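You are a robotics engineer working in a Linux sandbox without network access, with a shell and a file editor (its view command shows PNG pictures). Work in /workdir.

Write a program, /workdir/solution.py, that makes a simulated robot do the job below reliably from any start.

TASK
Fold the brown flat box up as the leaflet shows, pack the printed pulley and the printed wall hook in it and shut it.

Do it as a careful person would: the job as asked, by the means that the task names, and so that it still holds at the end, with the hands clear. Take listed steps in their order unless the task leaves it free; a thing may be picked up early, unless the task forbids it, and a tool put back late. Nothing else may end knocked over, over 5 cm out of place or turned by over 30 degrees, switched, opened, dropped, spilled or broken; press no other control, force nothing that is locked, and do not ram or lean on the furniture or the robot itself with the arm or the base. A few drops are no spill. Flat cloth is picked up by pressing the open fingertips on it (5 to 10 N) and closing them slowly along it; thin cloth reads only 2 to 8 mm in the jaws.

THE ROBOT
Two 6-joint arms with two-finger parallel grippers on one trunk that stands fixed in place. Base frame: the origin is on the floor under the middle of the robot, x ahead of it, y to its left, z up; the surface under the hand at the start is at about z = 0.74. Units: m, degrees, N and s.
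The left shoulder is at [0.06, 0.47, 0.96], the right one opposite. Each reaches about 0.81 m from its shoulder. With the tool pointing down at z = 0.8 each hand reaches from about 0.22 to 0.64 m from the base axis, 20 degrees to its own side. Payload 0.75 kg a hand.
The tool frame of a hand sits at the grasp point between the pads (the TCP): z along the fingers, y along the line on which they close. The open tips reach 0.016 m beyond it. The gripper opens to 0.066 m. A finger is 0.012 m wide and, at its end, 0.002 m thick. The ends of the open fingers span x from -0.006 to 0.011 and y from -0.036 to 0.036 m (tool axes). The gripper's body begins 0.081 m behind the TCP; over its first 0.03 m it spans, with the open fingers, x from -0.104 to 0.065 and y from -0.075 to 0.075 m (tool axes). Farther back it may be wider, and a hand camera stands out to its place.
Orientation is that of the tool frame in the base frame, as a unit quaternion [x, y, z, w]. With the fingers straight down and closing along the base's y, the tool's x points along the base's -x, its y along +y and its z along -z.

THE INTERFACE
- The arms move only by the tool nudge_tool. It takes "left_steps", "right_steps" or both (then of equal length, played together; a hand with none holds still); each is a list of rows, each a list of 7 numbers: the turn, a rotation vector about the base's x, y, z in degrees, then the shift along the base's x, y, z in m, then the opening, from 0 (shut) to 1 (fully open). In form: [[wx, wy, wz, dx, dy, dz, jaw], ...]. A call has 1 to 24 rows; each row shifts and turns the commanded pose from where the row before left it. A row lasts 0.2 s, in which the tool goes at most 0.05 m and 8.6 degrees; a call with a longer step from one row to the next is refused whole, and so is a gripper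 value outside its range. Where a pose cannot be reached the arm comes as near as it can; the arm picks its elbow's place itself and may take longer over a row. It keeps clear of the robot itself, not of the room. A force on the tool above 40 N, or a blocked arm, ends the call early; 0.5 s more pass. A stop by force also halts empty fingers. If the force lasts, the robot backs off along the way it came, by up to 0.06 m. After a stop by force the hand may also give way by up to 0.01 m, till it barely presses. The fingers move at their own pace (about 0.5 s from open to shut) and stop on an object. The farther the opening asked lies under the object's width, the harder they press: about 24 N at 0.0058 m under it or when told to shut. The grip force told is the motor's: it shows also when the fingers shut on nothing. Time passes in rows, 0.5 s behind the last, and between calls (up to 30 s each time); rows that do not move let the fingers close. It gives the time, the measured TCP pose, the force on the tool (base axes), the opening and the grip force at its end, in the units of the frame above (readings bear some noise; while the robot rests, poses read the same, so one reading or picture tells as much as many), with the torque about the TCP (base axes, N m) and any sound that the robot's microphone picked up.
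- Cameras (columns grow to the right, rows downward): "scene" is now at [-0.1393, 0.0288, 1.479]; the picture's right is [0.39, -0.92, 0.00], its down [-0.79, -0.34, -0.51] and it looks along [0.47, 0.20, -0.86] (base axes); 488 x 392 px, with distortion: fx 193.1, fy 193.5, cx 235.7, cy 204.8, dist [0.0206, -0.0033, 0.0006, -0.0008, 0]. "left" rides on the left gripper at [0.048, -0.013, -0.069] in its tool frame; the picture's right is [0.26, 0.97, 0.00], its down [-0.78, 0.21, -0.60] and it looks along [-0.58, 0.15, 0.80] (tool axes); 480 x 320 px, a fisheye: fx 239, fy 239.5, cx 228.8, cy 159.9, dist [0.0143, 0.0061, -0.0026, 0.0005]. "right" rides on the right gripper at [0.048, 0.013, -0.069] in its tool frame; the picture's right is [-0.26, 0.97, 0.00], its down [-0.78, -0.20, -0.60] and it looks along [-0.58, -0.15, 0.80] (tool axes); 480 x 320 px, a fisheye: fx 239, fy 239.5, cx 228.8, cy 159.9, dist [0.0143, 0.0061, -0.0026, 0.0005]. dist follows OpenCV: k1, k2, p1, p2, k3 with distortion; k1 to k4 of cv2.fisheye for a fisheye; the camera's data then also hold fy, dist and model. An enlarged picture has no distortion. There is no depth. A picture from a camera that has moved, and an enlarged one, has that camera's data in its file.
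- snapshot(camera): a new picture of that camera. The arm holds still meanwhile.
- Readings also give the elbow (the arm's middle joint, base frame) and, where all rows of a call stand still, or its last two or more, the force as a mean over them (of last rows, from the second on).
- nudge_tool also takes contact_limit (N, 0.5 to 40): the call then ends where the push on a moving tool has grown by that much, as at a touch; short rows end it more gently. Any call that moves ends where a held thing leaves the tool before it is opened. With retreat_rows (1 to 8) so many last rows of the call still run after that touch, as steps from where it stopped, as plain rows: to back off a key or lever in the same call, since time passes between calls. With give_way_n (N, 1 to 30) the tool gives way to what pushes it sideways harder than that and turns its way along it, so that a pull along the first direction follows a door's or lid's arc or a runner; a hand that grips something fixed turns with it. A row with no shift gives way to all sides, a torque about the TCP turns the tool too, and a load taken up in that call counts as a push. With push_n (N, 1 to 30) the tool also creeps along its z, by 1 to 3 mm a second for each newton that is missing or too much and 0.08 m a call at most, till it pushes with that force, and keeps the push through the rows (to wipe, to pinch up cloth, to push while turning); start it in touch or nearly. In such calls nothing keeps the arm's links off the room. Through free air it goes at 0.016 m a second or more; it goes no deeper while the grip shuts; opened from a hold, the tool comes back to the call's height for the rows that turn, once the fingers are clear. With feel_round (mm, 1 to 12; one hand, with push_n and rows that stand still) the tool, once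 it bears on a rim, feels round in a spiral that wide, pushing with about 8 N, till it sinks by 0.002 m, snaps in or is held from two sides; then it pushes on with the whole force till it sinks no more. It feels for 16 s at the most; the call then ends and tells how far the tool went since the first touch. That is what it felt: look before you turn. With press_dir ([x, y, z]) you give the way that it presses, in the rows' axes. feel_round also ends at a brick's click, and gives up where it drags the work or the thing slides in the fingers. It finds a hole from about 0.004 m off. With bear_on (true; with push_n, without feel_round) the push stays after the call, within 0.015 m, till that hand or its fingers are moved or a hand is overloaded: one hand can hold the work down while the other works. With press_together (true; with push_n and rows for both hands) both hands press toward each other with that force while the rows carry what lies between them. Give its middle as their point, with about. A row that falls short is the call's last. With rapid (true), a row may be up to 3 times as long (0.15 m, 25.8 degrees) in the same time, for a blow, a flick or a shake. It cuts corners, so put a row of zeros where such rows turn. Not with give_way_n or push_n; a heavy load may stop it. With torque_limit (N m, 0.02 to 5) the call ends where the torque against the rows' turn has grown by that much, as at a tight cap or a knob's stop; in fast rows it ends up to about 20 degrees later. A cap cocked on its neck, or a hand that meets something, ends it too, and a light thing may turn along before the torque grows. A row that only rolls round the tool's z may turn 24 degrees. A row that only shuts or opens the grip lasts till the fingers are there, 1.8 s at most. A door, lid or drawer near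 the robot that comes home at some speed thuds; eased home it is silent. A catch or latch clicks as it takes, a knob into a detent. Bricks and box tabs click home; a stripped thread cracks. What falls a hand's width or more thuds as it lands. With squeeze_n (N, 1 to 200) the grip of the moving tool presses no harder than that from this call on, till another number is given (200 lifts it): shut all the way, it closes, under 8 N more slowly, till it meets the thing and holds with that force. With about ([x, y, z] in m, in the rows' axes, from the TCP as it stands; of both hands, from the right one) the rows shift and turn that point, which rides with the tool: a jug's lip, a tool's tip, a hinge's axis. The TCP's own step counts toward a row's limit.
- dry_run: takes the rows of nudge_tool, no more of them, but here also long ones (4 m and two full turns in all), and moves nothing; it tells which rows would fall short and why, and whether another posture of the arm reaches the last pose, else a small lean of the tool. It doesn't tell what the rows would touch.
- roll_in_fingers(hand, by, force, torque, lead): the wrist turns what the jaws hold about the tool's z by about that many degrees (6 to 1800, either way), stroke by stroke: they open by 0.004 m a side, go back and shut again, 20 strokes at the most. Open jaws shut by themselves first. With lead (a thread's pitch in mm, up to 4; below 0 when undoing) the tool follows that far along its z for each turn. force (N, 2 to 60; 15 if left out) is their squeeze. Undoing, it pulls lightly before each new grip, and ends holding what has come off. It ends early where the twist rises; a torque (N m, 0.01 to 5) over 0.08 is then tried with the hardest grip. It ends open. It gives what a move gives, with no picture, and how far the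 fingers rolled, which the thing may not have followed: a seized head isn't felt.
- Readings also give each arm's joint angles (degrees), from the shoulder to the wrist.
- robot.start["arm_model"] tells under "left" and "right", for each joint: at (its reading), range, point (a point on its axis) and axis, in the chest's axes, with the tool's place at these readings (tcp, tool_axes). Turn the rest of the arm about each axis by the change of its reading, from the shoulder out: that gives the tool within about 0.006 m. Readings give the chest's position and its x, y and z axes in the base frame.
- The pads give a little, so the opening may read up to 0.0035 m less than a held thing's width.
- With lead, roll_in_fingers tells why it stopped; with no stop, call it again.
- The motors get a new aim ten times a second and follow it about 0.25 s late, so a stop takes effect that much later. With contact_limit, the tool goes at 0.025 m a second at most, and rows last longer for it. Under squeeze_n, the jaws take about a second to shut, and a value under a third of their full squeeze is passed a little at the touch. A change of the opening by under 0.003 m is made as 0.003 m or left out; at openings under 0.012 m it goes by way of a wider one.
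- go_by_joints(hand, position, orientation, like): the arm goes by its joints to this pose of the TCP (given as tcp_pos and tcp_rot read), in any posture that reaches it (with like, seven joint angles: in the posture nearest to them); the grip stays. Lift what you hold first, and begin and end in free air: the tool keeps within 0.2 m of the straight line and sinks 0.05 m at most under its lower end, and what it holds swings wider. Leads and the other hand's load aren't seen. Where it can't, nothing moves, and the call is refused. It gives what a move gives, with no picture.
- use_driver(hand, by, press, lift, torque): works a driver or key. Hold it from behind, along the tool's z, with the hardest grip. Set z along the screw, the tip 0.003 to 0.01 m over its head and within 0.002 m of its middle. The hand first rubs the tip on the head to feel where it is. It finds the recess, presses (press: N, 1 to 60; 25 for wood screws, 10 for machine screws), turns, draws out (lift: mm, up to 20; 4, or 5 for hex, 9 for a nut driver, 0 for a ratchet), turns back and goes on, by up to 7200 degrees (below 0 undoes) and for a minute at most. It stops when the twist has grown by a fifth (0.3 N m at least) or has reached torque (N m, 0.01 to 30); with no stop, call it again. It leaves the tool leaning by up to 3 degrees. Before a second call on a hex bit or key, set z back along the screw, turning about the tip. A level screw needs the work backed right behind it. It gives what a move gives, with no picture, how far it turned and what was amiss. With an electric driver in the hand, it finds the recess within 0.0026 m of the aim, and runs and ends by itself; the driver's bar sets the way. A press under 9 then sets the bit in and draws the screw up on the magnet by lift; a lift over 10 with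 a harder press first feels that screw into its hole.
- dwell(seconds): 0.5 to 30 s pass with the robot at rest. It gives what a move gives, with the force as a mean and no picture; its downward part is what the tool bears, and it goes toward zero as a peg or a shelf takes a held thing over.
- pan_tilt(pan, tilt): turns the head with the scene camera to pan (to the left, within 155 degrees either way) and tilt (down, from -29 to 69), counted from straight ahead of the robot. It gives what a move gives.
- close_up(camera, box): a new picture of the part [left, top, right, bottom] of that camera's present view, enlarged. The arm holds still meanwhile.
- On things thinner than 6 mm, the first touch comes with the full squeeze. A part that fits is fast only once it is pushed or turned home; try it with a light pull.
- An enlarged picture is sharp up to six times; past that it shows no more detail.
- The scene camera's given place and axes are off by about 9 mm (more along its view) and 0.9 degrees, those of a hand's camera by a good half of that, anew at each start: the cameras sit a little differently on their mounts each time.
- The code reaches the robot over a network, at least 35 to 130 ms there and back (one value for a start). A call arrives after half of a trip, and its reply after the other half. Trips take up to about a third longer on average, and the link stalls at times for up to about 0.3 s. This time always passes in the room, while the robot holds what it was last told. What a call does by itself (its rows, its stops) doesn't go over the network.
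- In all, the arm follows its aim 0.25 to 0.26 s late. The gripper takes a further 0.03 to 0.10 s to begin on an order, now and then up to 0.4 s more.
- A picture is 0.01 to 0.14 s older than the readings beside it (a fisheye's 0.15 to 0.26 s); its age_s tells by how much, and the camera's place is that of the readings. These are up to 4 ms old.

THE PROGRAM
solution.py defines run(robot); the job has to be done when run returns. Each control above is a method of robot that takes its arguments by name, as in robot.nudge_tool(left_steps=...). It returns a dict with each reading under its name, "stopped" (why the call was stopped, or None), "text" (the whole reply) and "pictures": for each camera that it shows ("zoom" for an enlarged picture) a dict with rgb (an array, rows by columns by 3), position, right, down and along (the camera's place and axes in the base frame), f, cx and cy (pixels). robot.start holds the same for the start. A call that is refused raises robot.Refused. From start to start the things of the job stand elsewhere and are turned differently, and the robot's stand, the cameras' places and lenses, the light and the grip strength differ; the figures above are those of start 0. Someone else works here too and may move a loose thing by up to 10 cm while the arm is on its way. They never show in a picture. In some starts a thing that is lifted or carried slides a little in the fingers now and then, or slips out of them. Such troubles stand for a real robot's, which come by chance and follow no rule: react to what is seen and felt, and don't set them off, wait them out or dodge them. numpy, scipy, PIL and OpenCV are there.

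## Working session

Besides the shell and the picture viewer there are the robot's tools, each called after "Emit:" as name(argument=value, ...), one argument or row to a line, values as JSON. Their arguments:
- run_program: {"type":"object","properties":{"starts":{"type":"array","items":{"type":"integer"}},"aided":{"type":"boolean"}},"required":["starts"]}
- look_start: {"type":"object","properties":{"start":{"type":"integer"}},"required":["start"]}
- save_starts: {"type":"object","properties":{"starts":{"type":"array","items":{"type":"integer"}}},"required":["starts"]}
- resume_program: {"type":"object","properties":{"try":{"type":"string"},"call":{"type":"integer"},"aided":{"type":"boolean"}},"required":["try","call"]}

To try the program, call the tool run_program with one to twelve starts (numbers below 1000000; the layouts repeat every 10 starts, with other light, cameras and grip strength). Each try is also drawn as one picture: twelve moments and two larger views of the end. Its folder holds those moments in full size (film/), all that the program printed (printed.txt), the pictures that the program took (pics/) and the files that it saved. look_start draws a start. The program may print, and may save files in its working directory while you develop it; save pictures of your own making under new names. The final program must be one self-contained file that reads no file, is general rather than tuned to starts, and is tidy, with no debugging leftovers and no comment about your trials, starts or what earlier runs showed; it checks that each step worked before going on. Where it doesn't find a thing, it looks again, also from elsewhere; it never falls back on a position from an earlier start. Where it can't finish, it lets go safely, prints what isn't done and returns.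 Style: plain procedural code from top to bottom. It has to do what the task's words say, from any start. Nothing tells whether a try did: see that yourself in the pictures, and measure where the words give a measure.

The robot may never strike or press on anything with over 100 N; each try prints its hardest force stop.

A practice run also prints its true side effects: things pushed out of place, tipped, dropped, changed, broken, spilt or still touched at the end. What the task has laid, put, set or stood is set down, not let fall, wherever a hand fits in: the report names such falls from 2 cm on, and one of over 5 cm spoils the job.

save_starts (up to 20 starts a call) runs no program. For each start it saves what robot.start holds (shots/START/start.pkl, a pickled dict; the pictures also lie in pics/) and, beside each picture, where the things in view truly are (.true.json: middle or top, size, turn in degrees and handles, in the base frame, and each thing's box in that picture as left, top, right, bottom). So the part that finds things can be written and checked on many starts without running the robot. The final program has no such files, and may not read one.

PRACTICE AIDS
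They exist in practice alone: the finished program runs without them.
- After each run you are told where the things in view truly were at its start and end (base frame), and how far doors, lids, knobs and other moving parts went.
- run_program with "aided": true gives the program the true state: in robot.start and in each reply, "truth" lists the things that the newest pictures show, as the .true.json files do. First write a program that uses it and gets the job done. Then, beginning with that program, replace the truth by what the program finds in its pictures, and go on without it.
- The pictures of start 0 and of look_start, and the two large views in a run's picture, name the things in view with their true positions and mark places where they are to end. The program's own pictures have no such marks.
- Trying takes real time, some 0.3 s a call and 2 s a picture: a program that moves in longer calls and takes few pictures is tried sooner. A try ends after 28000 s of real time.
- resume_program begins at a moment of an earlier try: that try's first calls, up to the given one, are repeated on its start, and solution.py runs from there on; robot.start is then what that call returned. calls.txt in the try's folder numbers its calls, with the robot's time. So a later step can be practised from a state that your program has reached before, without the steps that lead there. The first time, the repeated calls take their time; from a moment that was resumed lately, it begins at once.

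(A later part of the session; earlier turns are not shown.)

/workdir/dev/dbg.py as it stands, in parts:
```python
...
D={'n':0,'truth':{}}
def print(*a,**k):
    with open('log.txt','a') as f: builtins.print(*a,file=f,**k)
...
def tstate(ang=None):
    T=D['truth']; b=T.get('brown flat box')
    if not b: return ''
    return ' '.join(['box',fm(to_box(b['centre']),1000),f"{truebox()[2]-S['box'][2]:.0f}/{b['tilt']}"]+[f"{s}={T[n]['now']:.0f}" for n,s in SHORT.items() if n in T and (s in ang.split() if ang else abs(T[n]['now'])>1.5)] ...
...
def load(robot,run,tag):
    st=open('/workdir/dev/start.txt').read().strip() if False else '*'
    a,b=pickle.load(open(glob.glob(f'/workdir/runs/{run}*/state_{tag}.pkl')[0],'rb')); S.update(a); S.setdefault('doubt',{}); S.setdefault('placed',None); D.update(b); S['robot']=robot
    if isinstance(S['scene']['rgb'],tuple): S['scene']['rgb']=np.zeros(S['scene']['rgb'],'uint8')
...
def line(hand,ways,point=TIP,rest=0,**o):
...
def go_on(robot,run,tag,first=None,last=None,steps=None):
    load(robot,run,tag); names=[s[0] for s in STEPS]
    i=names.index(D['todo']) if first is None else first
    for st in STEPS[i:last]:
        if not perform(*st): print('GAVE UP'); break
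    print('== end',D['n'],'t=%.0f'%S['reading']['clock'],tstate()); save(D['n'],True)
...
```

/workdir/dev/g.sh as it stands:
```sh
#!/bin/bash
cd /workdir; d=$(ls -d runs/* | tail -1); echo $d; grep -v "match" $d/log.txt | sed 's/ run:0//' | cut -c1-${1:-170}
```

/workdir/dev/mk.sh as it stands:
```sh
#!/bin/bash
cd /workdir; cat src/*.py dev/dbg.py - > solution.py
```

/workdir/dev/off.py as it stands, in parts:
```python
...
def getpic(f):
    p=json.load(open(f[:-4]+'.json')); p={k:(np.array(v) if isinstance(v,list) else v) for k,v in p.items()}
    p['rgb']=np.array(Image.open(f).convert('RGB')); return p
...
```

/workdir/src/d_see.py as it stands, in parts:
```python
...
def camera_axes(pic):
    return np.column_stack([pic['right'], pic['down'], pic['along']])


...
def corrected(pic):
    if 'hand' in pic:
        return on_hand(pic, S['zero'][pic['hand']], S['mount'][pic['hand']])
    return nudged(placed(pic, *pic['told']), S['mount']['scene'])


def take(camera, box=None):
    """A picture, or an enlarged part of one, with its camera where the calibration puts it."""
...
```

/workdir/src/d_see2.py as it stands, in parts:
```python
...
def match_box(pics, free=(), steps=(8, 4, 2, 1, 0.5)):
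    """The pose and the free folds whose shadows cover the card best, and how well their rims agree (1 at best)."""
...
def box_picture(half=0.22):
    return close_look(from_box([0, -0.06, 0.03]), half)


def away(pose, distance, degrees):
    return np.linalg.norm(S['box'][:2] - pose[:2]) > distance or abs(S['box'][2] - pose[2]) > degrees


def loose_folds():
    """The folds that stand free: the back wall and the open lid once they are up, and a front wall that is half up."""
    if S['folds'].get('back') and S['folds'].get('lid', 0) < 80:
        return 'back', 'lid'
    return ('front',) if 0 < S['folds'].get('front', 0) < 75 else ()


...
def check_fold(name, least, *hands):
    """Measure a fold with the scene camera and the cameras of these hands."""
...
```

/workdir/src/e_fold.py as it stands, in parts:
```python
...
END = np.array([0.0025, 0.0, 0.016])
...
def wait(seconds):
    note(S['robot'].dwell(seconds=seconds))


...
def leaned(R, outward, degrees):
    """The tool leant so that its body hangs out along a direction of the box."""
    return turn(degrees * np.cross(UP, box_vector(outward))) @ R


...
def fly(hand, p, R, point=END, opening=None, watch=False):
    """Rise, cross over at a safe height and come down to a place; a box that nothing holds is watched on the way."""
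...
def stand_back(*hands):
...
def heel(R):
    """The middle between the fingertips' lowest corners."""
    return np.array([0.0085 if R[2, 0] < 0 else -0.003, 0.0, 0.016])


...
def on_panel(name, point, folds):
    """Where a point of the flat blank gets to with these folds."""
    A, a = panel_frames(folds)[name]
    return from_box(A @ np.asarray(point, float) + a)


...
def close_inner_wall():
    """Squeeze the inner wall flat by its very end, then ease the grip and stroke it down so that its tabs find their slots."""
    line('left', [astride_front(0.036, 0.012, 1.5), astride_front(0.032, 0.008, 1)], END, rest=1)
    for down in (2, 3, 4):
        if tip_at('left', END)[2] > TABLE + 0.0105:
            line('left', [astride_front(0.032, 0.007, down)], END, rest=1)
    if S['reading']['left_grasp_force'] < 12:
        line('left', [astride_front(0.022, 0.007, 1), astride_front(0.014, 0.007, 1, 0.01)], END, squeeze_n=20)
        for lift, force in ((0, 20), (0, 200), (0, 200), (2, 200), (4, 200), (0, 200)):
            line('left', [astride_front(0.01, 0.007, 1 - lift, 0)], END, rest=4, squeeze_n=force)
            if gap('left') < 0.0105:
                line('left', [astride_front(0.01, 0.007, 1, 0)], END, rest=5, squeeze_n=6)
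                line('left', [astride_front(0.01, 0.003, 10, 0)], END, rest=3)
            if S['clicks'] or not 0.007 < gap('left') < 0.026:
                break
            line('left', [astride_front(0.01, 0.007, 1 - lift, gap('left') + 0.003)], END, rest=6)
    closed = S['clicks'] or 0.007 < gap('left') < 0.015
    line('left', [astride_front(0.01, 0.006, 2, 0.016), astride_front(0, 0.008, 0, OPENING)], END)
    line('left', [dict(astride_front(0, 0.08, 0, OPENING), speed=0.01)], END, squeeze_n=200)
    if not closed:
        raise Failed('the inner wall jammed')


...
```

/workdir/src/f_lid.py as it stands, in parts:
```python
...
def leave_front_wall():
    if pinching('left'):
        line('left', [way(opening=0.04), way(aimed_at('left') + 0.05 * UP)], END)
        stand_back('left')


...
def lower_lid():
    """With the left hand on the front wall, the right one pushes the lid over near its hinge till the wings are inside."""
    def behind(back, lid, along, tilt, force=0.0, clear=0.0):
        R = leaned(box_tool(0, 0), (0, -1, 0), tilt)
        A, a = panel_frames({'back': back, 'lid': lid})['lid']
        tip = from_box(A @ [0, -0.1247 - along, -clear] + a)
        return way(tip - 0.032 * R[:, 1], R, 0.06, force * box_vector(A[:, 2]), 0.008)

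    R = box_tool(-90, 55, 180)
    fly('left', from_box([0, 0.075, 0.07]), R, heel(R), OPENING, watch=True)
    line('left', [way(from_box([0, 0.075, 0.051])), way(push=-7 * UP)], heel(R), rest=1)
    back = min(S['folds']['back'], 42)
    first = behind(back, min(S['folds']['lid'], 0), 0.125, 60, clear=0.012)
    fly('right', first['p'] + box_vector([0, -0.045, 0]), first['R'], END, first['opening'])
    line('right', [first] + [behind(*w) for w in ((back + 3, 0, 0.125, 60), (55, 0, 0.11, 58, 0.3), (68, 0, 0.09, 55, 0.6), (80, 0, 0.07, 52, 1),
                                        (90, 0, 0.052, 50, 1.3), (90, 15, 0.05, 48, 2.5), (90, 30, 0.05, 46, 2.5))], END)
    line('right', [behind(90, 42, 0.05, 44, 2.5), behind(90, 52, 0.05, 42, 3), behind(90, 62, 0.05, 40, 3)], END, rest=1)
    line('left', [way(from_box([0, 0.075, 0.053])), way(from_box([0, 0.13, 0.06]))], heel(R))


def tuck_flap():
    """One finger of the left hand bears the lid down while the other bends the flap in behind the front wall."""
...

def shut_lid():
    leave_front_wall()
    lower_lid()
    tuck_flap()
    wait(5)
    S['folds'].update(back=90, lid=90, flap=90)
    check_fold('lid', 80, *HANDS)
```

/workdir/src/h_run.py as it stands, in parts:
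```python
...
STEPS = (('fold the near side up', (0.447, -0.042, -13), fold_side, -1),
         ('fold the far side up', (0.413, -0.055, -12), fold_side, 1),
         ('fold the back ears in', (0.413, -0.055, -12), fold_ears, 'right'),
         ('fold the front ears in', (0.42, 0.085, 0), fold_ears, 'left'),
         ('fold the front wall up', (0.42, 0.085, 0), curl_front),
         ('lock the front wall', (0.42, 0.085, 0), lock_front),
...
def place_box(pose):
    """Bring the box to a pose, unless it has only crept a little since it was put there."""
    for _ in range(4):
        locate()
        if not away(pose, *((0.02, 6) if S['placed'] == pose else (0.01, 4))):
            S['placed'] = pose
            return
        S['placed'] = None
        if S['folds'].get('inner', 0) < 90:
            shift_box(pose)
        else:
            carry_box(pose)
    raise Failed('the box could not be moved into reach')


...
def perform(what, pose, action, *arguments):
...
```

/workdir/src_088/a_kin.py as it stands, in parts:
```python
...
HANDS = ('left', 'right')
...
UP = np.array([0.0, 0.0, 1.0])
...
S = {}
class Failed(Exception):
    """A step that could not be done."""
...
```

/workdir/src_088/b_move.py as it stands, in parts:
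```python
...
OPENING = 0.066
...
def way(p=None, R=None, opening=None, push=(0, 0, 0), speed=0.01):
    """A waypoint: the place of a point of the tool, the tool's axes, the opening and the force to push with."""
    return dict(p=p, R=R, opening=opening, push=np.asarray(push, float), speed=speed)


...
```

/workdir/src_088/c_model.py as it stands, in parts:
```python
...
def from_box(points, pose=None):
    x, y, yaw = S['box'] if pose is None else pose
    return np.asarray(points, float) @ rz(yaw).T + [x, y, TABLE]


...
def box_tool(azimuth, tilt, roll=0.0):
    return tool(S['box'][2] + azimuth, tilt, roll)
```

Emit:
resume_program(
  try="088_start1",
  call=285,
  aided=true,
)

```text
start 1: the program ran to its end; ended at 586 s after 48 calls; force stops 0; side effects: none; picture: runs/089_start1/film.png
truly, at the start (base frame, m): brown flat box middle [0.481, 0.074, 0.741], turned 165.0 degrees; printed pulley middle [0.655, 0.1, 0.749], turned 90.0 degrees; brown flat box inside top [0.481, 0.073, 0.743], turned 165.0 degrees; printed wall hook middle [0.61, -0.205, 0.749], turned -101.0 degrees; planet gear middle [0.385, 0.695, 0.752], turned 101.0 degrees; planet gear middle [0.41, 0.772, 0.752], turned 112.0 degrees; brown flat box right lid wing middle [0.336, -0.092, 0.741], turned to 0.0 degrees (shut 90.0, open 0.0); brown flat box lid middle [0.429, -0.115, 0.741], turned to 0.0 degrees (shut 90.0, open 0.0); brown flat box right back ear middle [0.353, 0.006, 0.741], turned to 0.0 degrees (shut 90.0, open 0.0); sun gear middle [0.385, 0.535, 0.769], turned -83.0 degrees; brown flat box lid flap middle [0.405, -0.203, 0.741], turned to 0.0 degrees (shut 90.0, open 0.0); brown flat box back wall middle [0.454, -0.023, 0.741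], turned to -0.0 degrees (shut 90.0, open 0.0); ring gear middle [0.56, 0.715, 0.748], turned -90.0 degrees; brown flat box left lid wing middle [0.52, -0.143, 0.741], turned to 0.0 degrees (shut 90.0, open 0.0); brown flat box right side middle [0.379, 0.102, 0.741], turned to -0.0 degrees (shut 90.0, open 0.0); brown flat box left back ear middle [0.556, -0.05, 0.741], turned to 0.0 degrees (shut 90.0, open 0.0)
truly, at the end (base frame, m): brown flat box middle [0.413, 0.08, 0.742], turned -179.0 degrees; printed pulley middle [0.655, 0.1, 0.749], turned 90.0 degrees; brown flat box inside top [0.413, 0.079, 0.743], turned -179.0 degrees; printed wall hook middle [0.61, -0.205, 0.749], turned -101.0 degrees; brown flat box wall top middle [0.412, 0.154, 0.79], turned to 89.6 degrees (shut 90.0, open 0.0); brown flat box front wall middle [0.412, 0.157, 0.766], turned to 89.4 degrees (shut 90.0, open 0.0); brown flat box inner wall middle [0.412, 0.15, 0.766], turned to 89.6 degrees (shut 90.0, open 0.0); brown flat box right side middle [0.331, 0.079, 0.766], turned to 89.2 degrees (shut 90.0, open 0.0); brown flat box left side middle [0.495, 0.081, 0.766], turned to 89.2 degrees (shut 90.0, open 0.0); folded teal t-shirt middle [0.392, -0.515, 0.771], turned -89.0 degrees; brown flat box lid flap middle [0.416, -0.207, 0.742], turned to 0.2 degrees (shut 90.0, open 0.0); pin cap middle [0.375, 0.345, 0.746], turned 90.0 degrees; folded teal t-shirt middle [0.395, -0.51, 0.75], turned -91.0 degrees; brown flat box right back ear middle [0.359, 0.005, 0.766], turned to 87.0 degrees (shut 90.0, open 0.0); brown flat box left back ear middle [0.469, 0.007, 0.766], turned to 87.5 degrees (shut 90.0, open 0.0); gear crank middle [0.445, 0.372, 0.754], turned -90.0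 degrees
truly, parts that move: brown flat box right lid wing turns from 90 (shut) to 0 (open) degrees: 0 at the start, 0 to 0.6 on the way, 0.5 at the end; brown flat box lid turns from 90 (shut) to 0 (open) degrees: 0 at the start, -0.5 to 0.1 on the way, 0 at the end; brown flat box right back ear turns from 90 (shut) to 0 (open) degrees: 0 at the start, -2.6 to 147.6 on the way, 87 at the end; brown flat box lid flap turns from 90 (shut) to 0 (open) degrees: 0 at the start, 0 to 0.3 on the way, 0.2 at the end; brown flat box back wall turns from 90 (shut) to 0 (open) degrees: -0 at the start, -0.2 to 0.4 on the way, -0.1 at the end; brown flat box left lid wing turns from 90 (shut) to 0 (open) degrees: 0 at the start, 0 to 0.3 on the way, 0.3 at the end; brown flat box right side turns from 90 (shut) to 0 (open) degrees: -0 at the start, -0 to 135.7 on the way, 89.2 at the end; brown flat box left back ear turns from 90 (shut) to 0 (open) degrees: 0 at the start, -0.7 to 148.4 on the way, 87.5 at the end
```

```bash
cd /workdir && dev/g.sh 150 | grep -v rise
```

```text
runs/089_start1
== 285 lock the front wall t=512 box [-9 4 1] 1/0 sN=77 sF=77 fN=78 fF=78 bN=87 bF=88 F=54 T=21 I=15
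286 located [0.423 0.081 -0.237] None box [-7 5 1] 0/0 sN=77 sF=77 fN=78 fF=78 bN=87 bF=88 F=54 T=21 I=15 t=512
291 roll_inner_wall:17 r [1 -76 47] e [1 1 -2] F [2 1 12] g65.0/0 box [-7 5 1] 0/0 sN=78 sF=77 F=52 T=20.9 I=15.4
292 bear_on_back_ears:2 r [1 -73 44] e [1 2 1] F [-8 -10 20] g55.6/0 box [-7 5 1] 0/0 sN=84 sF=82 fN=82 fF=81 bN=90 bF=91 F=50 T=20.9 I=15.4
295 roll_inner_wall:21 l [1 99 69] e [1 0 -1] F [-10 7 4] g51.9/0 box [-7 5 1] 0/0 fN=87 fF=87 F=75 T=21.8 I=15.4
296 bear_on_back_ears:2 r [1 -73 39] e [1 2 -1] F [-2 -1 15] g44.9/0 box [-7 5 1] 0/0 sN=90 sF=89 fN=89 fF=88 T=21.8 I=15.4
297 roll_inner_wall:24 l [-0 62 37] e [-0 1 -4] F [-11 8 6] g51.9/0 box [-7 5 1] 0/0 F=90 T=71.5 I=29.6
298 bear_on_back_ears:2 r [1 -72 43] e [1 3 -1] F [5 6 -10] g49.3/0 box [-7 5 1] 0/0 sN=88 bN=88 bF=88 T=71.9 I=29.4
299 roll_inner_wall:30 l [-0 60 30] e [-0 1 -3] F [-11 9 5] g49.0/0 box [-7 9 1] 0/0 T=83.9 I=28.0
300 roll_inner_wall:30 l [-0 62 26] e [-0 2 -4] F [-11 10 6] g44.2/1 box [-7 11 1] 1/0 T=91.0 I=29.0
301 roll_inner_wall:30 l [-0 63 24] e [-0 1 -4] F [-11 11 6] g39.9/1 box [-7 11 1] 1/0 sN=90 T=96.8 I=31.5
302 roll_inner_wall:31 l [-0 64 20] e [-0 1 -2] F [-11 11 6] g35.7/2 box [-7 10 1] 1/0 T=98.0 I=39.6
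303 close_inner_wall:2 l [1 63 7] e [1 1 -1] F [3 -2 6] g31.9/2 box [-7 7 1] 1/0 T=97.6 I=53.0
304 close_inner_wall:7 l [-1 70 6] e [-1 -1 -1] F [13 -12 -5] g21.6/13 box [-9 9 1] 0/0 F=89 T=85.6 I=78.4
305 close_inner_wall:9 l [0 74 5] e [0 0 -2] F [8 -7 -5] g10.8/12 box [-8 7 2] 0/0 sN=88 T=69.8 I=107.3
306 close_inner_wall:15 l [-0 75 4] e [-0 1 -3] F [12 -9 -6] g13.7/0 box [-8 8 2] 0/0 T=77.0 I=102.0
307 close_inner_wall:9 l [-1 75 4] e [-1 2 -3] F [8 -7 0] g8.2/33 box [-9 8 2] 0/0 T=77.7 I=102.7
308 close_inner_wall:11 l [-0 76 5] e [-0 2 -2] F [8 -7 0] g8.8/7 box [-8 8 2] 0/0 T=77.7 I=102.6
309 close_inner_wall:12 l [-0 76 3] e [-0 2 0] F [-2 2 27] g9.0/7 box [-8 8 1] 0/0 T=80.1 I=100.3
310 close_inner_wall:15 l [2 74 6] e [2 0 -1] F [-1 1 -6] g13.1/0 box [-8 8 1] 0/0 T=79.8 I=99.2
   ! 311 ['heard: click, click']
311 close_inner_wall:9 l [1 74 6] e [1 0 -1] F [-0 -1 0] g8.5/22 box [-8 6 2] 0/0 T=80.5 I=100.0
312 close_inner_wall:11 l [2 74 7] e [2 0 -0] F [0 0 0] g8.5/21 box [-8 6 3] 0/0 T=80.5 I=100.0
313 close_inner_wall:12 l [2 74 5] e [2 1 2] F [-1 1 26] g8.5/22 box [-8 6 2] 0/0 T=80.5 I=100.0
314 close_inner_wall:17 l [0 79 5] e [0 1 -3] F [14 -11 -7] g66.0/0 box [-8 6 2] 0/0 T=80.2 I=98.8
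315 close_inner_wall:18 l [0 79 78] e [0 0 -2] F [-1 1 -8] g66.0/0 box [-8 6 2] 0/0 T=80.2 I=98.8
322 located [0.422 0.073 -0.316] None box [-7 5 2] 0/0 sN=89 sF=89 fN=90 fF=90 bN=87 bF=88 F=90 T=80 I=99 t=573
327 press_ridge:6 l [1 70 52] e [1 -1 -0] F [-1 1 31] g49.7/0 box [-7 5 1] 0/0 fN=90 fF=90 F=90 T=89.4 I=89.7
328 press_ridge:7 l [-1 70 67] e [-1 -0 -3] F [-1 1 -8] g50.1/0 box [-9 7 2] 1/0 T=89.6 I=89.6
== end 333 t=586 box [-9 7 2] 1/0 sN=89 sF=89 fN=90 fF=90 bN=87 bF=88 F=89 T=90 I=90
```

```bash
cd /workdir && dev/mk.sh <<'EOF'
def run(robot):
    D['ang']='T I'
    c=robot.start['clock']
    for r,n in (('088_start3',244),('088_start4',259),('088_start5',233),('088_start6',255),('088_start7',248)):
        a,b=pickle.load(open(glob.glob(f'/workdir/runs/{r}*/state_{n}.pkl')[0],'rb'))
        if np.allclose(a['reading']['left_tcp_pos'],robot.start['left_tcp_pos'],atol=3e-4) and abs(a['reading']['clock']-c)<3: break
    else: raise SystemExit
    go_on(robot,r,n,5,6)
EOF
```

```text
(no output)
```

Emit:
resume_program(
  try="088_start3",
  call=244,
  aided=true,
)

```text
start 3: the program ran to its end; ended at 535 s after 63 calls; force stops 0; side effects: none; picture: runs/090_start3/film.png
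truly, at the start (base frame, m): brown flat box middle [0.462, -0.088, 0.741], turned 173.0 degrees; printed pulley middle [0.556, 0.155, 0.749], turned 78.0 degrees; brown flat box inside top [0.462, -0.089, 0.743], turned 173.0 degrees; printed wall hook middle [0.621, -0.204, 0.749], turned -94.0 degrees; brown flat box lid middle [0.437, -0.282, 0.741], turned to 0.0 degrees (shut 90.0, open 0.0); brown flat box right lid wing middle [0.342, -0.273, 0.741], turned to 0.0 degrees (shut 90.0, open 0.0); brown flat box right front ear middle [0.37, 0.027, 0.741], turned to -0.0 degrees (shut 90.0, open 0.0); brown flat box back wall middle [0.449, -0.188, 0.741], turned to -0.0 degrees (shut 90.0, open 0.0); brown flat box lid flap middle [0.426, -0.373, 0.741], turned to 0.0 degrees (shut 90.0, open 0.0); brown flat box right back ear middle [0.345, -0.174, 0.741], turned to 0.0 degrees (shut 90.0, open 0.0); brown flat box left lid wing middle [0.532, -0.297, 0.741], turned to 0.0 degrees (shut 90.0, open 0.0); brown flat box inner wall middle [0.482, 0.066, 0.741], turned to 0.0 degrees (shut 90.0, open 0.0); brown flat box wall top middle [0.478, 0.039, 0.741], turned to 0.0 degrees (shut 90.0, open 0.0); brown flat box left back ear middle [0.554, -0.2, 0.741], turned to 0.0 degrees (shut 90.0, open 0.0); brown flat box front wall middle [0.475, 0.012, 0.741], turned to -0.0 degrees (shut 90.0, open 0.0); brown flat box right side middle [0.357, -0.074, 0.741], turned to -0.0 degrees (shut 90.0, open 0.0)
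truly, at the end (base frame, m): brown flat box middle [0.415, 0.074, 0.742], turned 180.0 degrees; printed pulley middle [0.556, 0.155, 0.749], turned 78.0 degrees; brown flat box inside top [0.415, 0.072, 0.743], turned 180.0 degrees; printed wall hook middle [0.621, -0.204, 0.749], turned -94.0 degrees; brown flat box wall top middle [0.415, 0.147, 0.79], turned to 90.3 degrees (shut 90.0, open 0.0); brown flat box front wall middle [0.415, 0.15, 0.766], turned to 89.4 degrees (shut 90.0, open 0.0); brown flat box inner wall middle [0.415, 0.143, 0.766], turned to 88.9 degrees (shut 90.0, open 0.0); brown flat box right side middle [0.334, 0.074, 0.766], turned to 89.2 degrees (shut 90.0, open 0.0); brown flat box lid flap middle [0.415, -0.214, 0.742], turned to 0.3 degrees (shut 90.0, open 0.0); folded teal t-shirt middle [0.392, -0.515, 0.771], turned -89.0 degrees; brown flat box left side middle [0.497, 0.074, 0.766], turned to 89.2 degrees (shut 90.0, open 0.0); pin cap middle [0.375, 0.345, 0.746], turned 90.0 degrees; folded teal t-shirt middle [0.395, -0.511, 0.75], turned -91.0 degrees; brown flat box right back ear middle [0.36, -0.003, 0.766], turned to 82.8 degrees (shut 90.0, open 0.0); gear crank middle [0.445, 0.372, 0.754], turned -90.0 degrees; brown flat box left back ear middle [0.47, -0.001, 0.766], turned to 87.6 degrees (shut 90.0, open 0.0)
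truly, parts that move: brown flat box lid turns from 90 (shut) to 0 (open) degrees: 0 at the start, -0.4 to 0.1 on the way, -0 at the end; brown flat box right lid wing turns from 90 (shut) to 0 (open) degrees: 0 at the start, 0 to 0.4 on the way, 0.4 at the end; brown flat box right front ear turns from 90 (shut) to 0 (open) degrees: -0 at the start, -3.9 to 125.2 on the way, 89.6 at the end; brown flat box back wall turns from 90 (shut) to 0 (open) degrees: -0 at the start, -0.5 to 0.3 on the way, -0.1 at the end; brown flat box lid flap turns from 90 (shut) to 0 (open) degrees: 0 at the start, 0 to 0.3 on the way, 0.3 at the end; brown flat box right back ear turns from 90 (shut) to 0 (open) degrees: 0 at the start, -3.9 to 140.9 on the way, 82.8 at the end; brown flat box left lid wing turns from 90 (shut) to 0 (open) degrees: 0 at the start, 0 to 0.3 on the way, 0.3 at the end; brown flat box inner wall turns from 90 (shut) to 0 (open) degrees: 0 at the start, 0 to 107.4 on the way, 88.9 at the end
```

```bash
cd /workdir && dev/g.sh 150 | grep -v rise
```

```text
runs/090_start3
== 244 lock the front wall t=449 box [-4 -5 1] -0/0 sN=75 sF=75 fN=77 fF=77 bN=83 bF=88 F=54 T=20 I=14
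245 located [0.429 0.076 -1.243] None box [-3 -5 1] -1/0 sN=75 sF=75 fN=77 fF=77 bN=83 bF=88 F=54 T=20 I=14 t=449
254 shift_box:8 l [10 -19 3] e [-0 1 -0] F [-5 4 14] r [-1 -252 3] e [-1 -2 -0] F [-7 -5 18] box [-3 -5 1] -1/0 T=20.0 I=14.1
255 shift_box:14 l [-0 -8 3] e [1 0 0] F [15 -14 3] r [-3 -242 3] e [3 -4 -0] F [-6 -14 15] box [-11 4 1] 1/0 F=52 T=20.0 I=14.1
256 shift_box:16 l [10 -18 21] e [2 -1 -2] F [2 -3 -8] r [2 -252 20] e [0 -1 -3] F [-0 2 -9] box [-2 -4 2] 0/0 T=20.0 I=14.1
260 located [0.422 0.085 0.166] None box [-4 -4 2] -0/0 sN=75 sF=75 fN=76 fF=76 bN=83 bF=88 F=52 T=20 I=14 t=465
265 roll_inner_wall:17 r [0 -77 46] e [0 0 -3] F [1 1 13] g64.6/0 box [-3 -4 1] -0/0 sF=77 T=19.9 I=14.0
266 bear_on_back_ears:2 r [0 -74 41] e [0 1 -2] F [-9 -9 18] g52.1/0 box [-3 -4 1] -0/0 sN=83 sF=85 fN=81 fF=83 bF=90 F=49 T=19.9 I=14.0
269 roll_inner_wall:21 l [0 100 70] e [0 0 -0] F [-10 7 5] g52.6/0 box [-3 -4 1] -0/0 fN=87 fF=88 bN=86 F=76 T=21.2 I=14.0
270 bear_on_back_ears:2 r [0 -74 37] e [0 1 -3] F [-8 -9 17] g44.5/0 box [-3 -4 1] -0/0 sN=88 sF=90 T=21.3 I=14.0
271 roll_inner_wall:24 l [1 61 38] e [1 0 -3] F [-11 10 6] g52.2/0 box [-3 -4 1] -0/0 fN=90 fF=90 F=90 T=70.7 I=27.5
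272 bear_on_back_ears:2 r [-0 -72 42] e [-0 3 -2] F [1 3 -8] g50.5/0 box [-3 -5 1] -0/0 bN=84 bF=88 T=71.2 I=27.4
273 roll_inner_wall:30 l [1 60 30] e [1 1 -3] F [-10 9 6] g47.5/1 box [-3 -1 1] -0/0 T=85.3 I=25.9
274 roll_inner_wall:30 l [1 61 28] e [1 1 -3] F [-12 12 6] g42.8/1 box [-3 1 1] -0/0 T=91.5 I=27.4
   ! 275 ['stopped in row 2 (left hand): the held thing left the tool; the commanded pose is now the measured one']
276 roll_inner_wall:30 l [-0 61 24] e [-0 -1 -3] F [1 -0 3] g40.9/1 box [-3 -1 1] 1/0 sN=90 T=96.7 I=31.1
277 roll_inner_wall:31 l [-0 63 23] e [-0 -0 1] F [-13 11 8] g35.9/2 box [-3 -0 1] -0/0 T=98.0 I=36.8
278 close_inner_wall:2 l [2 64 12] e [2 1 4] F [2 -1 10] g31.0/2 box [-3 -2 1] -0/0 T=98.0 I=51.7
279 close_inner_wall:5 l [1 64 9] e [1 1 2] F [3 -3 8] g30.8/1 box [-3 -2 1] -0/0 T=97.9 I=53.9
280 close_inner_wall:7 l [-0 69 9] e [-0 -3 2] F [12 -12 -3] g22.0/17 box [-5 -1 2] -0/0 F=89 T=89.0 I=73.4
281 close_inner_wall:9 l [0 72 9] e [0 -2 2] F [8 -8 -5] g19.4/17 box [-5 -0 2] -0/0 T=81.7 I=84.4
282 close_inner_wall:15 l [-0 72 9] e [-0 -2 2] F [1 -0 0] g23.2/2 box [-5 2 2] -0/0 sN=88 sF=88 T=78.3 I=84.1
283 close_inner_wall:9 l [-0 72 9] e [-0 -2 2] F [1 -0 -0] g13.1/15 box [-5 -3 2] -0/0 T=71.0 I=102.8
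284 close_inner_wall:15 l [-0 72 9] e [-0 -2 2] F [2 -0 -1] g16.5/0 box [-5 -3 1] -0/0 T=70.3 I=104.6
285 close_inner_wall:9 l [-0 72 9] e [-0 -2 2] F [-2 3 0] g8.4/19 box [-5 -5 2] -0/0 T=72.8 I=107.4
286 close_inner_wall:11 l [-0 72 9] e [-0 -2 2] F [0 -1 -2] g8.9/7 box [-5 -5 2] -0/0 T=72.8 I=107.4
   ! 287 ['heard: click, click']
287 close_inner_wall:12 l [-1 73 3] e [-1 -0 -0] F [3 -6 19] g9.1/6 box [-5 -3 2] -0/0 T=81.1 I=99.4
288 close_inner_wall:17 l [-0 78 7] e [-0 -1 -1] F [13 -12 -8] g65.9/0 box [-5 -3 1] -0/0 T=80.7 I=98.4
289 close_inner_wall:18 l [0 79 79] e [0 1 -1] F [-1 -0 -9] g65.9/0 box [-5 -3 1] -0/0 T=80.7 I=98.4
296 located [0.420 0.077 0.332] None box [-3 -4 1] -0/0 sN=89 sF=89 fN=90 fF=90 bN=83 bF=88 F=90 T=81 I=98 t=522
301 press_ridge:6 l [0 72 51] e [0 2 -1] F [2 1 28] g49.6/0 box [-3 -4 2] -0/0 T=90.3 I=88.9
302 press_ridge:7 l [0 70 71] e [0 -0 1] F [2 -3 -7] g50.0/0 box [-5 -3 2] -0/0 T=90.3 I=88.9
== end 307 t=534 box [-5 -3 2] -0/0 sN=89 sF=89 fN=90 fF=90 bN=83 bF=88 F=89 T=90 I=89
```

```bash
cd /workdir && sed -i 's/for lift, force in ((0, 20), (0, 200), (0, 200), (2, 200), (4, 200), (0, 200)):/for lift in (0, 0, 0, 2, 0, 4, 2, 0):/; s/END, rest=4, squeeze_n=force)/END, rest=4, squeeze_n=200)/; s/astride_front(0.014, 0.007, 1, 0.01)\], END, squeeze_n=20)/astride_front(0.014, 0.007, 1, 0.01)], END)/' src/e_fold.py && dev/mk.sh <<'EOF'
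def run(robot):
    load(robot,'088_start0',543)
    place_box(STEPS[12][1]); leave_front_wall(); lower_lid()
    def on_top(lid, lean, down):
        R = leaned(box_tool(0, 0), (0, 1, 0), lean)
        top = on_panel('lid', [0, -0.2376, 0], {'back': 90, 'lid': lid})
        return way(top + 0.03 * R[:, 1], R, 0.06, -down * UP, 0.005)
    w=on_top(55,0,0)
    fly('left',w['p'],w['R'],END,w['opening'])
    line('left',[on_top(70,0,1),on_top(80,0,2)],END,rest=1)
    line('left',[on_top(90,0,3)],END,rest=1)
    line('left',[on_top(90,0,5)],END,rest=1)
    stand_back('right'); wait(10)
    line('left', [on_top(90, 0, 0), on_top(80, 0, 0)], END)
    stand_back('left'); wait(5)
    print(tstate())
    S['folds'].update(back=90, lid=90, flap=90)
    try: check_fold('lid',80,*HANDS); check_fold('flap',80,*HANDS)
    except Failed as e: print(e)
    print(tstate())
EOF
```

```text
(no output)
```

Emit:
resume_program(
  try="088_start0",
  call=543,
  aided=true,
)

```text
start 0: the program ran to its end; ended at 1108 s after 40 calls; force stops 1, the hardest at 42 N; side effects: none; picture: runs/091_start0/film.png
truly, at the start (base frame, m): brown flat box middle [0.435, 0.032, 0.741], turned 151.0 degrees; printed pulley middle [0.636, 0.155, 0.749], turned 121.0 degrees; brown flat box inside top [0.434, 0.03, 0.743], turned 151.0 degrees; printed wall hook middle [0.626, -0.047, 0.749], turned -62.0 degrees; planet gear middle [0.385, 0.695, 0.752], turned 101.0 degrees; planet gear middle [0.41, 0.772, 0.752], turned 112.0 degrees; brown flat box lid middle [0.339, -0.139, 0.741], turned to -0.0 degrees (shut 90.0, open 0.0); brown flat box back wall middle [0.386, -0.056, 0.741], turned to -0.0 degrees (shut 90.0, open 0.0); brown flat box right lid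 wing middle [0.254, -0.095, 0.741], turned to 0.0 degrees (shut 90.0, open 0.0); brown flat box left lid wing middle [0.42, -0.189, 0.741], turned to 0.0 degrees (shut 90.0, open 0.0); brown flat box lid flap middle [0.294, -0.218, 0.741], turned to 0.0 degrees (shut 90.0, open 0.0); brown flat box right back ear middle [0.294, -0.004, 0.741], turned to 0.0 degrees (shut 90.0, open 0.0); brown flat box left back ear middle [0.478, -0.107, 0.741], turned to 0.0 degrees (shut 90.0, open 0.0); sun gear middle [0.385, 0.535, 0.769], turned -83.0 degrees; brown flat box right side middle [0.343, 0.084, 0.741], turned to -0.0 degrees (shut 90.0, open 0.0); brown flat box left side middle [0.527, -0.02, 0.741], turned to -0.0 degrees (shut 90.0, open 0.0)
truly, at the end (base frame, m): brown flat box middle [0.418, 0.04, 0.741], turned -176.0 degrees; printed pulley middle [0.389, 0.035, 0.752], turned 152.0 degrees; brown flat box inside top [0.419, 0.038, 0.743], turned -176.0 degrees; printed wall hook middle [0.44, 0.037, 0.752], turned 94.0 degrees; brown flat box wall top middle [0.413, 0.113, 0.79], turned to 90.0 degrees (shut 90.0, open 0.0); brown flat box lid flap middle [0.423, -0.017, 0.932], turned to 23.9 degrees (shut 90.0, open 0.0); brown flat box front wall middle [0.413, 0.117, 0.766], turned to 89.4 degrees (shut 90.0, open 0.0); brown flat box inner wall middle [0.413, 0.11, 0.766], turned to 89.2 degrees (shut 90.0, open 0.0); folded teal t-shirt middle [0.392, -0.515, 0.771], turned -89.0 degrees; brown flat box right lid wing middle [0.347, -0.035, 0.846], turned to 90.3 degrees (shut 90.0, open 0.0); brown flat box right side middle [0.337, 0.034, 0.766], turned to 89.3 degrees (shut 90.0, open 0.0); pin cap middle [0.375, 0.345, 0.746], turned 90.0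 degrees; folded teal t-shirt middle [0.395, -0.511, 0.75], turned -91.0 degrees; brown flat box lid middle [0.425, -0.048, 0.848], turned to 54.2 degrees (shut 90.0, open 0.0); brown flat box left lid wing middle [0.499, -0.023, 0.846], turned to 94.0 degrees (shut 90.0, open 0.0); brown flat box left side middle [0.5, 0.046, 0.766], turned to 89.3 degrees (shut 90.0, open 0.0)
truly, parts that move: brown flat box lid turns from 90 (shut) to 0 (open) degrees: -0 at the start, -11.6 to 90.2 on the way, 54.2 at the end; brown flat box back wall turns from 90 (shut) to 0 (open) degrees: -0 at the start, -1.2 to 90.6 on the way, 86.8 at the end; brown flat box right lid wing turns from 90 (shut) to 0 (open) degrees: 0 at the start, 0 to 155.5 on the way, 90.3 at the end; brown flat box left lid wing turns from 90 (shut) to 0 (open) degrees: 0 at the start, 0 to 157.5 on the way, 94 at the end; brown flat box lid flap turns from 90 (shut) to 0 (open) degrees: 0 at the start, -27.6 to 97.1 on the way, 23.9 at the end; brown flat box right back ear turns from 90 (shut) to 0 (open) degrees: 0 at the start, -1.5 to 147.8 on the way, 89.5 at the end; brown flat box left back ear turns from 90 (shut) to 0 (open) degrees: 0 at the start, -0.9 to 148.3 on the way, 88.1 at the end; brown flat box right side turns from 90 (shut) to 0 (open) degrees: -0 at the start, -0 to 134.7 on the way, 89.3 at the end
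```

```bash
cd /workdir && cat $(ls -d runs/* | tail -1)/log.txt | grep -v rise | cut -c1-170
```

```text
544   match 1 [-2.0 -7.0 -1.6] {'back': 42, 'lid': 0} 0.90
544 located [0.382 0.002 -19.600] None box [-0 7 1] 2/0 sN=89 sF=89 fN=90 fF=90 bN=88 bF=88 F=89 T=90 I=89 B=41 wN=90 wF=94 P=56 t=1022
546   match 1 [-2.0 -7.0 -1.6] {} 0.89
548   match 1 [-2.0 -7.0 -1.6] {} 0.89
549 take_front_wall:4 l [1 73 22] e [1 -1 2] F [3 -1 5] g40.0/0 box [-0 7 1] 2/0
550 pinch:2 l [-2 74 18] e [-2 1 -2] F [-13 8 3] g8.5/24 box [-1 8 2] 2/0
551 take_front_wall:6 l [-2 74 18] e [-2 1 -2] F [2 -1 14] g8.5/25 box [-1 8 1] 2/0
552 carry_box:7 l [-3 72 18] e [-3 -2 -2] F [-2 -0 15] g8.5/24 box [-2 5 1] -1/0
553   match 1 [-0.5 -5.5 -0.8] {'back': 40, 'lid': 0} 0.89
553 located [0.417 0.029 3.200] None box [1 5 1] 1/0 sN=89 sF=89 fN=90 fF=90 bN=87 bF=88 F=90 T=91 I=90 B=41 wN=90 wF=94 P=56 t=1034
554 leave_front_wall:2 l [0 74 67] e [-0 -0 -3] F [-2 2 -8] g40.0/0 box [1 6 1] 1/0
558   match 1 [-0.5 -6.5 -0.8] {} 0.89
560   match 1 [-0.5 -5.5 -0.8] {} 0.90
561 lower_lid:10 l [0 75 51] e [0 0 -0] F [1 -2 17] g66.1/0 box [1 6 1] 1/0
565 lower_lid:14 r [1 -77 72] e [1 -2 1] F [-8 -10 7] g59.6/0 box [1 6 3] 1/2 bN=90 bF=90 B=91 L=26
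566 lower_lid:16 r [1 -60 50] e [1 -2 -4] F [-12 -13 7] g59.6/0 box [1 6 1] 1/0 L=65
567 lower_lid:17 l [2 128 60] e [2 -2 0] F [10 -6 -9] g66.1/0 box [-0 9 1] 1/0
571 run:0 l [-1 64 67] e [-1 0 -4] F [2 -5 6] g60.1/0 box [0 11 1] 1/0 L=81
572 run:0 l [-1 64 53] e [-1 -2 2] F [-3 -1 11] g60.3/1 box [0 11 1] 1/0 B=88 L=90 P=5
573 run:0 l [-1 64 53] e [-1 -2 2] F [-10 11 14] g60.3/1 box [0 11 1] 1/0
577 run:0 l [2 63 68] e [2 -1 -3] F [-2 2 -6] g59.9/0 box [1 10 1] 1/0 B=87 L=84 P=20
box [1 10 1] 1/0 sN=89 sF=89 fN=90 fF=90 bN=90 bF=88 F=89 T=90 I=89 B=87 L=54 wN=90 wF=94 P=24
583   match 3 [-2.5 -10.5 -1.6] {'lid': -2} 0.53
the lid stands at only -2 degrees
box [1 10 1] 1/0 sN=89 sF=89 fN=90 fF=90 bN=90 bF=88 F=89 T=90 I=89 B=87 L=54 wN=90 wF=94 P=24
```

```bash
cd /workdir && python3 - <<'EOF'
def sub(f,a,b,n=1):
    s=open(f).read(); assert s.count(a)>=1,(f,a); open(f,'w').write(s.replace(a,b) if n==0 else s.replace(a,b,n))
f='src/f_lid.py'
sub(f,'''    fly('left', from_box([0, 0.075, 0.07]), R, heel(R), OPENING, watch=True)
    line('left', [way(from_box([0, 0.075, 0.051])), way(push=-7 * UP)], heel(R), rest=1)
''','''    fly('left', from_box([0, 0.12, 0.07]), R, heel(R), OPENING, watch=True)
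    line('left', [way(from_box([0, 0.075, 0.064])), way(from_box([0, 0.075, 0.051])), way(push=-7 * UP)], heel(R), rest=1)
''')
sub(f,'''    lower_lid()
    tuck_flap()
    wait(5)
    S['folds'].update(back=90, lid=90, flap=90)
    check_fold('lid', 80, *HANDS)
''','''    lower_lid()
    S['folds'].update(back=87, lid=54)
    tuck_flap()
    wait(5)
    # Only a flap that is tucked in keeps the lid from springing up again.
    pics, ajar = [box_picture()] + [take(hand) for hand in HANDS], dict(S['folds'])
    agree_ajar = match_box(pics, loose_folds(), (8, 4, 2))[2]
    S['folds'].update(back=90, lid=90, flap=90)
    if match_box(pics, (), (8, 4, 2))[2] < agree_ajar - 0.08:
        S['folds'] = ajar
        raise Failed('the lid has sprung up')
''')
EOF
ls runs/091_start0/pics | tail -5; ls runs/088_start0/pics | tail -4;  ls runs/088_start9/pics | tail -4
```

```text
638_zoom.png
639_left.json
639_left.png
640_right.json
640_right.png
643_left.json
643_left.png
644_right.json
644_right.png
660_left.json
660_left.png
661_right.json
661_right.png
```

```bash
cd /workdir && cat dev/off.py; tail -5 runs/088_start0/log.txt | cut -c1-150; tail -12 runs/088_start0/calls.txt | cut -c1-100; ls runs/088_start0/pics | tail -12
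```

```text
import sys,json,glob
exec(''.join(open(f).read() for f in sorted(glob.glob('/workdir/src/*.py')))+open('/workdir/dev/dbg.py').read())
from PIL import Image
print=builtins.print
def getpic(f):
    p=json.load(open(f[:-4]+'.json')); p={k:(np.array(v) if isinstance(v,list) else v) for k,v in p.items()}
    p['rgb']=np.array(Image.open(f).convert('RGB')); return p
def bright(a):
    a=a/255.; return np.ascontiguousarray((np.clip(a/np.percentile(a,99.5),0,1)**0.7*255).astype('uint8'))
def sheet(ims,c=4,f='/tmp/all.png'):
    h=max(i.shape[0] for i in ims); w=max(i.shape[1] for i in ims); W=np.zeros((h*((len(ims)+c-1)//c),w*min(c,len(ims)),3),'uint8')
    for k,i in enumerate(ims): W[k//c*h:k//c*h+i.shape[0],k%c*w:k%c*w+i.shape[1]]=i
    Image.fromarray(W).save(f)
580 rise:2 l [-1 66 211] e [-1 2 1] F [-1 3 -7] g59.8/0 box [-1 36 1] 1/0
585   match 3 [-1.0 -7.5 -1.0] {'back': 90, 'lid': 94} 0.90
588   match 3 [-1.0 -7.5 -1.0] {'back': 90, 'lid': 94, 'flap': 80} 0.90
The box is folded, packed and shut.
== end 588 t=1113 box [-1 36 1] 1/0 sN=90 sF=90 fN=90 fF=90 bN=89 bF=89 F=89 T=91 I=89 B=88 L=94 wN=90 wF=93 P=84
577 1090.3 s nudge_tool
578 1100.9 s dwell
579 1102.9 s nudge_tool
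580 1104.8 s nudge_tool
581 1107.6 s nudge_tool
582 1113.2 s dwell
583 1113.3 s close_up
584 1113.3 s snapshot
585 1113.4 s snapshot
586 1113.8 s close_up
587 1113.9 s snapshot
588 1114.0 s snapshot
639_zoom.json
639_zoom.png
640_left.json
640_left.png
641_right.json
641_right.png
642_zoom.json
642_zoom.png
643_left.json
643_left.png
644_right.json
644_right.png
```

```bash
cd /workdir && cat > /tmp/r.py <<'EOF'
exec(open('/workdir/dev/off.py').read())
def zoom(f):
    p=getpic(f); return corrected(dict(p,told=(np.array(p['position']),camera_axes(p))))
import os
for run,tag,which in (('088_start0',580,-1),('088_start9',595,-1),('091_start0',577,-1),('060_start8',None,-1),('050_start2',None,-1)):
    fs=sorted(glob.glob(f'/workdir/runs/{run}/state_*.pkl'),key=lambda f:int(re.search(r'state_(\d+)',f).group(1)) if re.search(r'state_(\d+)',f) else -1)
    if not fs: continue
    tag=re.search(r'state_(\d+)',fs[-1]).group(1)
    load(None,run,tag); S['offline']=True
    pic=zoom(sorted(glob.glob(f'/workdir/runs/{run}/pics/*zoom.png'))[-1])
    b0=S['box'].copy()
    for folds in (dict(back=87,lid=54,flap=56),dict(back=87,lid=54,flap=90),dict(back=90,lid=90,flap=90)):
        S['folds'].update(folds); S['box']=b0.copy()
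        print(run,folds,end=' '); match_box([pic],loose_folds())
EOF
python3 /tmp/r.py
```

```text
088_start0 {'back': 87, 'lid': 54, 'flap': 56} 580   match 1 [0.0 -11.5 -1.0] {'back': 150, 'lid': 54} 0.68
088_start0 {'back': 87, 'lid': 54, 'flap': 90} 580   match 1 [-0.5 -11.0 -0.8] {'back': 108, 'lid': 73} 0.91
088_start0 {'back': 90, 'lid': 90, 'flap': 90} 580   match 1 [0.0 -8.0 -1.0] {} 0.93
088_start9 {'back': 87, 'lid': 54, 'flap': 56} 595   match 1 [6.0 -4.5 0.0] {'back': 151, 'lid': 55} 0.65
088_start9 {'back': 87, 'lid': 54, 'flap': 90} 595   match 1 [6.0 -3.5 -0.4] {'back': 109, 'lid': 74} 0.88
088_start9 {'back': 90, 'lid': 90, 'flap': 90} 595   match 1 [5.0 -0.5 -0.4] {} 0.91
091_start0 {'back': 87, 'lid': 54, 'flap': 56} 578   match 1 [0.0 -14.0 3.6] {'back': 76, 'lid': 19} 0.54
091_start0 {'back': 87, 'lid': 54, 'flap': 90} 578   match 1 [-0.5 -5.5 1.4] {'back': 48, 'lid': 52} 0.73
091_start0 {'back': 90, 'lid': 90, 'flap': 90} 578   match 1 [0.0 -9.0 0.2] {} 0.60
060_start8 {'back': 87, 'lid': 54, 'flap': 56} 561   match 1 [-2.5 -2.0 0.0] {'back': 149, 'lid': 55} 0.65
060_start8 {'back': 87, 'lid': 54, 'flap': 90} 561   match 1 [-3.5 -1.0 -0.4] {'back': 105, 'lid': 72} 0.90
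060_start8 {'back': 90, 'lid': 90, 'flap': 90} 561   match 1 [-3.0 1.5 0.2] {} 0.92
050_start2 {'back': 87, 'lid': 54, 'flap': 56} 602   match 1 [7.5 0.0 -1.4] {'back': 143, 'lid': 62} 0.61
050_start2 {'back': 87, 'lid': 54, 'flap': 90} 602   match 1 [6.0 0.5 -0.8] {'back': 108, 'lid': 73} 0.89
050_start2 {'back': 90, 'lid': 90, 'flap': 90} 602   match 1 [6.0 4.0 -0.4] {} 0.93
```

```bash
cd /workdir && python3 - <<'EOF'
def sub(f,a,b,n=1):
    s=open(f).read(); assert s.count(a)>=1,(f,a); open(f,'w').write(s.replace(a,b) if n==0 else s.replace(a,b,n))
f='src/f_lid.py'
s=open(f).read()
i=s.index("def shut_lid")
s=s[:i]+'''def shut_lid():
    leave_front_wall()
    lower_lid()
    S['folds'].update(back=87, lid=54, flap=40)
    tuck_flap()
    wait(5)
    # Only a flap that is tucked in keeps the lid from springing up again.
    S['folds'].update(back=90, lid=90, flap=90)
    if match_box([box_picture()])[2] < 0.76:
        S['folds'].update(back=87, lid=54, flap=40)
        raise Failed('the lid has sprung up')
'''
open(f,'w').write(s)
d='src/d_see2.py'
sub(d,'''    """The folds that stand free: the back wall and the open lid once they are up, and a front wall that is half up."""
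    if S['folds'].get('back') and S['folds'].get('lid', 0) < 80:
        return 'back', 'lid'
''','''    """The folds that stand free: the back wall and the lid once they are up, and a front wall that is half up."""
    if S['folds'].get('back'):
        return ('back', 'lid', 'flap') if lid_ajar() else ('back', 'lid')
''')
sub(d,'''def loose_folds():''','''def lid_ajar():
    return S['folds'].get('back', 0) + S['folds'].get('lid', 0) > 110


def loose_folds():''')
sub('src/h_run.py',"""        if not away(pose, *((0.02, 6) if S['placed'] == pose else (0.01, 4))):
""","""        if not away(pose, *((0.06, 10) if lid_ajar() else (0.02, 6) if S['placed'] == pose else (0.01, 4))):
""")
EOF
dev/mk.sh <<'EOF'
def run(robot):
    load(robot,'091_start0',578); S['folds'].update(back=87, lid=54, flap=40)
    perform(*STEPS[12]); print(tstate())
EOF
ls runs/091_start0/state* | tail -3; tail -8 runs/091_start0/calls.txt
```

```text
runs/091_start0/state_574.pkl
runs/091_start0/state_577.pkl
runs/091_start0/state_578.pkl
576 1095.0 s dwell
577 1097.0 s nudge_tool
578 1098.8 s nudge_tool
579 1101.6 s nudge_tool
580 1107.2 s dwell
581 1107.3 s close_up
582 1107.4 s snapshot
583 1107.5 s snapshot
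```

Emit:
resume_program(
  try="091_start0",
  call=578,
  aided=true,
)

```text
start 0: the program ran to its end; ended at 1114 s after 24 calls; force stops 0; side effects: none; picture: runs/092_start0/film.png
truly, at the start (base frame, m): brown flat box middle [0.435, 0.032, 0.741], turned 151.0 degrees; printed pulley middle [0.636, 0.155, 0.749], turned 121.0 degrees; brown flat box inside top [0.434, 0.03, 0.743], turned 151.0 degrees; printed wall hook middle [0.626, -0.047, 0.749], turned -62.0 degrees; planet gear middle [0.385, 0.695, 0.752], turned 101.0 degrees; planet gear middle [0.41, 0.772, 0.752], turned 112.0 degrees; brown flat box lid middle [0.339, -0.139, 0.741], turned to -0.0 degrees (shut 90.0, open 0.0); brown flat box back wall middle [0.386, -0.056, 0.741], turned to -0.0 degrees (shut 90.0, open 0.0); brown flat box right lid wing middle [0.254, -0.095, 0.741], turned to 0.0 degrees (shut 90.0, open 0.0); brown flat box left lid wing middle [0.42, -0.189, 0.741], turned to 0.0 degrees (shut 90.0, open 0.0); brown flat box lid flap middle [0.294, -0.218, 0.741], turned to 0.0 degrees (shut 90.0, open 0.0); brown flat box right back ear middle [0.294, -0.004, 0.741], turned to 0.0 degrees (shut 90.0, open 0.0); brown flat box left back ear middle [0.478, -0.107, 0.741], turned to 0.0 degrees (shut 90.0, open 0.0); sun gear middle [0.385, 0.535, 0.769], turned -83.0 degrees; brown flat box right side middle [0.343, 0.084, 0.741], turned to -0.0 degrees (shut 90.0, open 0.0); brown flat box left side middle [0.527, -0.02, 0.741], turned to -0.0 degrees (shut 90.0, open 0.0)
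truly, at the end (base frame, m): brown flat box middle [0.418, 0.04, 0.741], turned -176.0 degrees; printed pulley middle [0.389, 0.035, 0.752], turned 152.0 degrees; brown flat box inside top [0.419, 0.038, 0.743], turned -176.0 degrees; printed wall hook middle [0.44, 0.037, 0.752], turned 94.0 degrees; brown flat box wall top middle [0.413, 0.113, 0.79], turned to 90.0 degrees (shut 90.0, open 0.0); brown flat box lid flap middle [0.423, -0.017, 0.932], turned to 23.9 degrees (shut 90.0, open 0.0); brown flat box front wall middle [0.413, 0.117, 0.766], turned to 89.4 degrees (shut 90.0, open 0.0); brown flat box inner wall middle [0.413, 0.11, 0.766], turned to 89.2 degrees (shut 90.0, open 0.0); folded teal t-shirt middle [0.392, -0.515, 0.771], turned -89.0 degrees; brown flat box right lid wing middle [0.347, -0.035, 0.846], turned to 90.3 degrees (shut 90.0, open 0.0); brown flat box right side middle [0.337, 0.034, 0.766], turned to 89.3 degrees (shut 90.0, open 0.0); pin cap middle [0.375, 0.345, 0.746], turned 90.0 degrees; folded teal t-shirt middle [0.395, -0.511, 0.75], turned -91.0 degrees; brown flat box lid middle [0.425, -0.048, 0.848], turned to 54.2 degrees (shut 90.0, open 0.0); brown flat box left lid wing middle [0.499, -0.023, 0.846], turned to 94.0 degrees (shut 90.0, open 0.0); brown flat box left side middle [0.5, 0.046, 0.766], turned to 89.3 degrees (shut 90.0, open 0.0)
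truly, parts that move: brown flat box lid turns from 90 (shut) to 0 (open) degrees: -0 at the start, -0.1 to 90.2 on the way, 54.2 at the end; brown flat box back wall turns from 90 (shut) to 0 (open) degrees: -0 at the start, -0 to 90.6 on the way, 51 at the end; brown flat box right lid wing turns from 90 (shut) to 0 (open) degrees: 0 at the start, 0 to 90.4 on the way, 90.3 at the end; brown flat box left lid wing turns from 90 (shut) to 0 (open) degrees: 0 at the start, 0 to 94.1 on the way, 94 at the end; brown flat box lid flap turns from 90 (shut) to 0 (open) degrees: 0 at the start, 0 to 56.4 on the way, 23.9 at the end; brown flat box right back ear turns from 90 (shut) to 0 (open) degrees: 0 at the start, 0 to 90.1 on the way, 87.7 at the end; brown flat box left back ear turns from 90 (shut) to 0 (open) degrees: 0 at the start, 0 to 90.1 on the way, 88.1 at the end; brown flat box right side turns from 90 (shut) to 0 (open) degrees: -0 at the start, -0 to 89.4 on the way, 89.3 at the end
```

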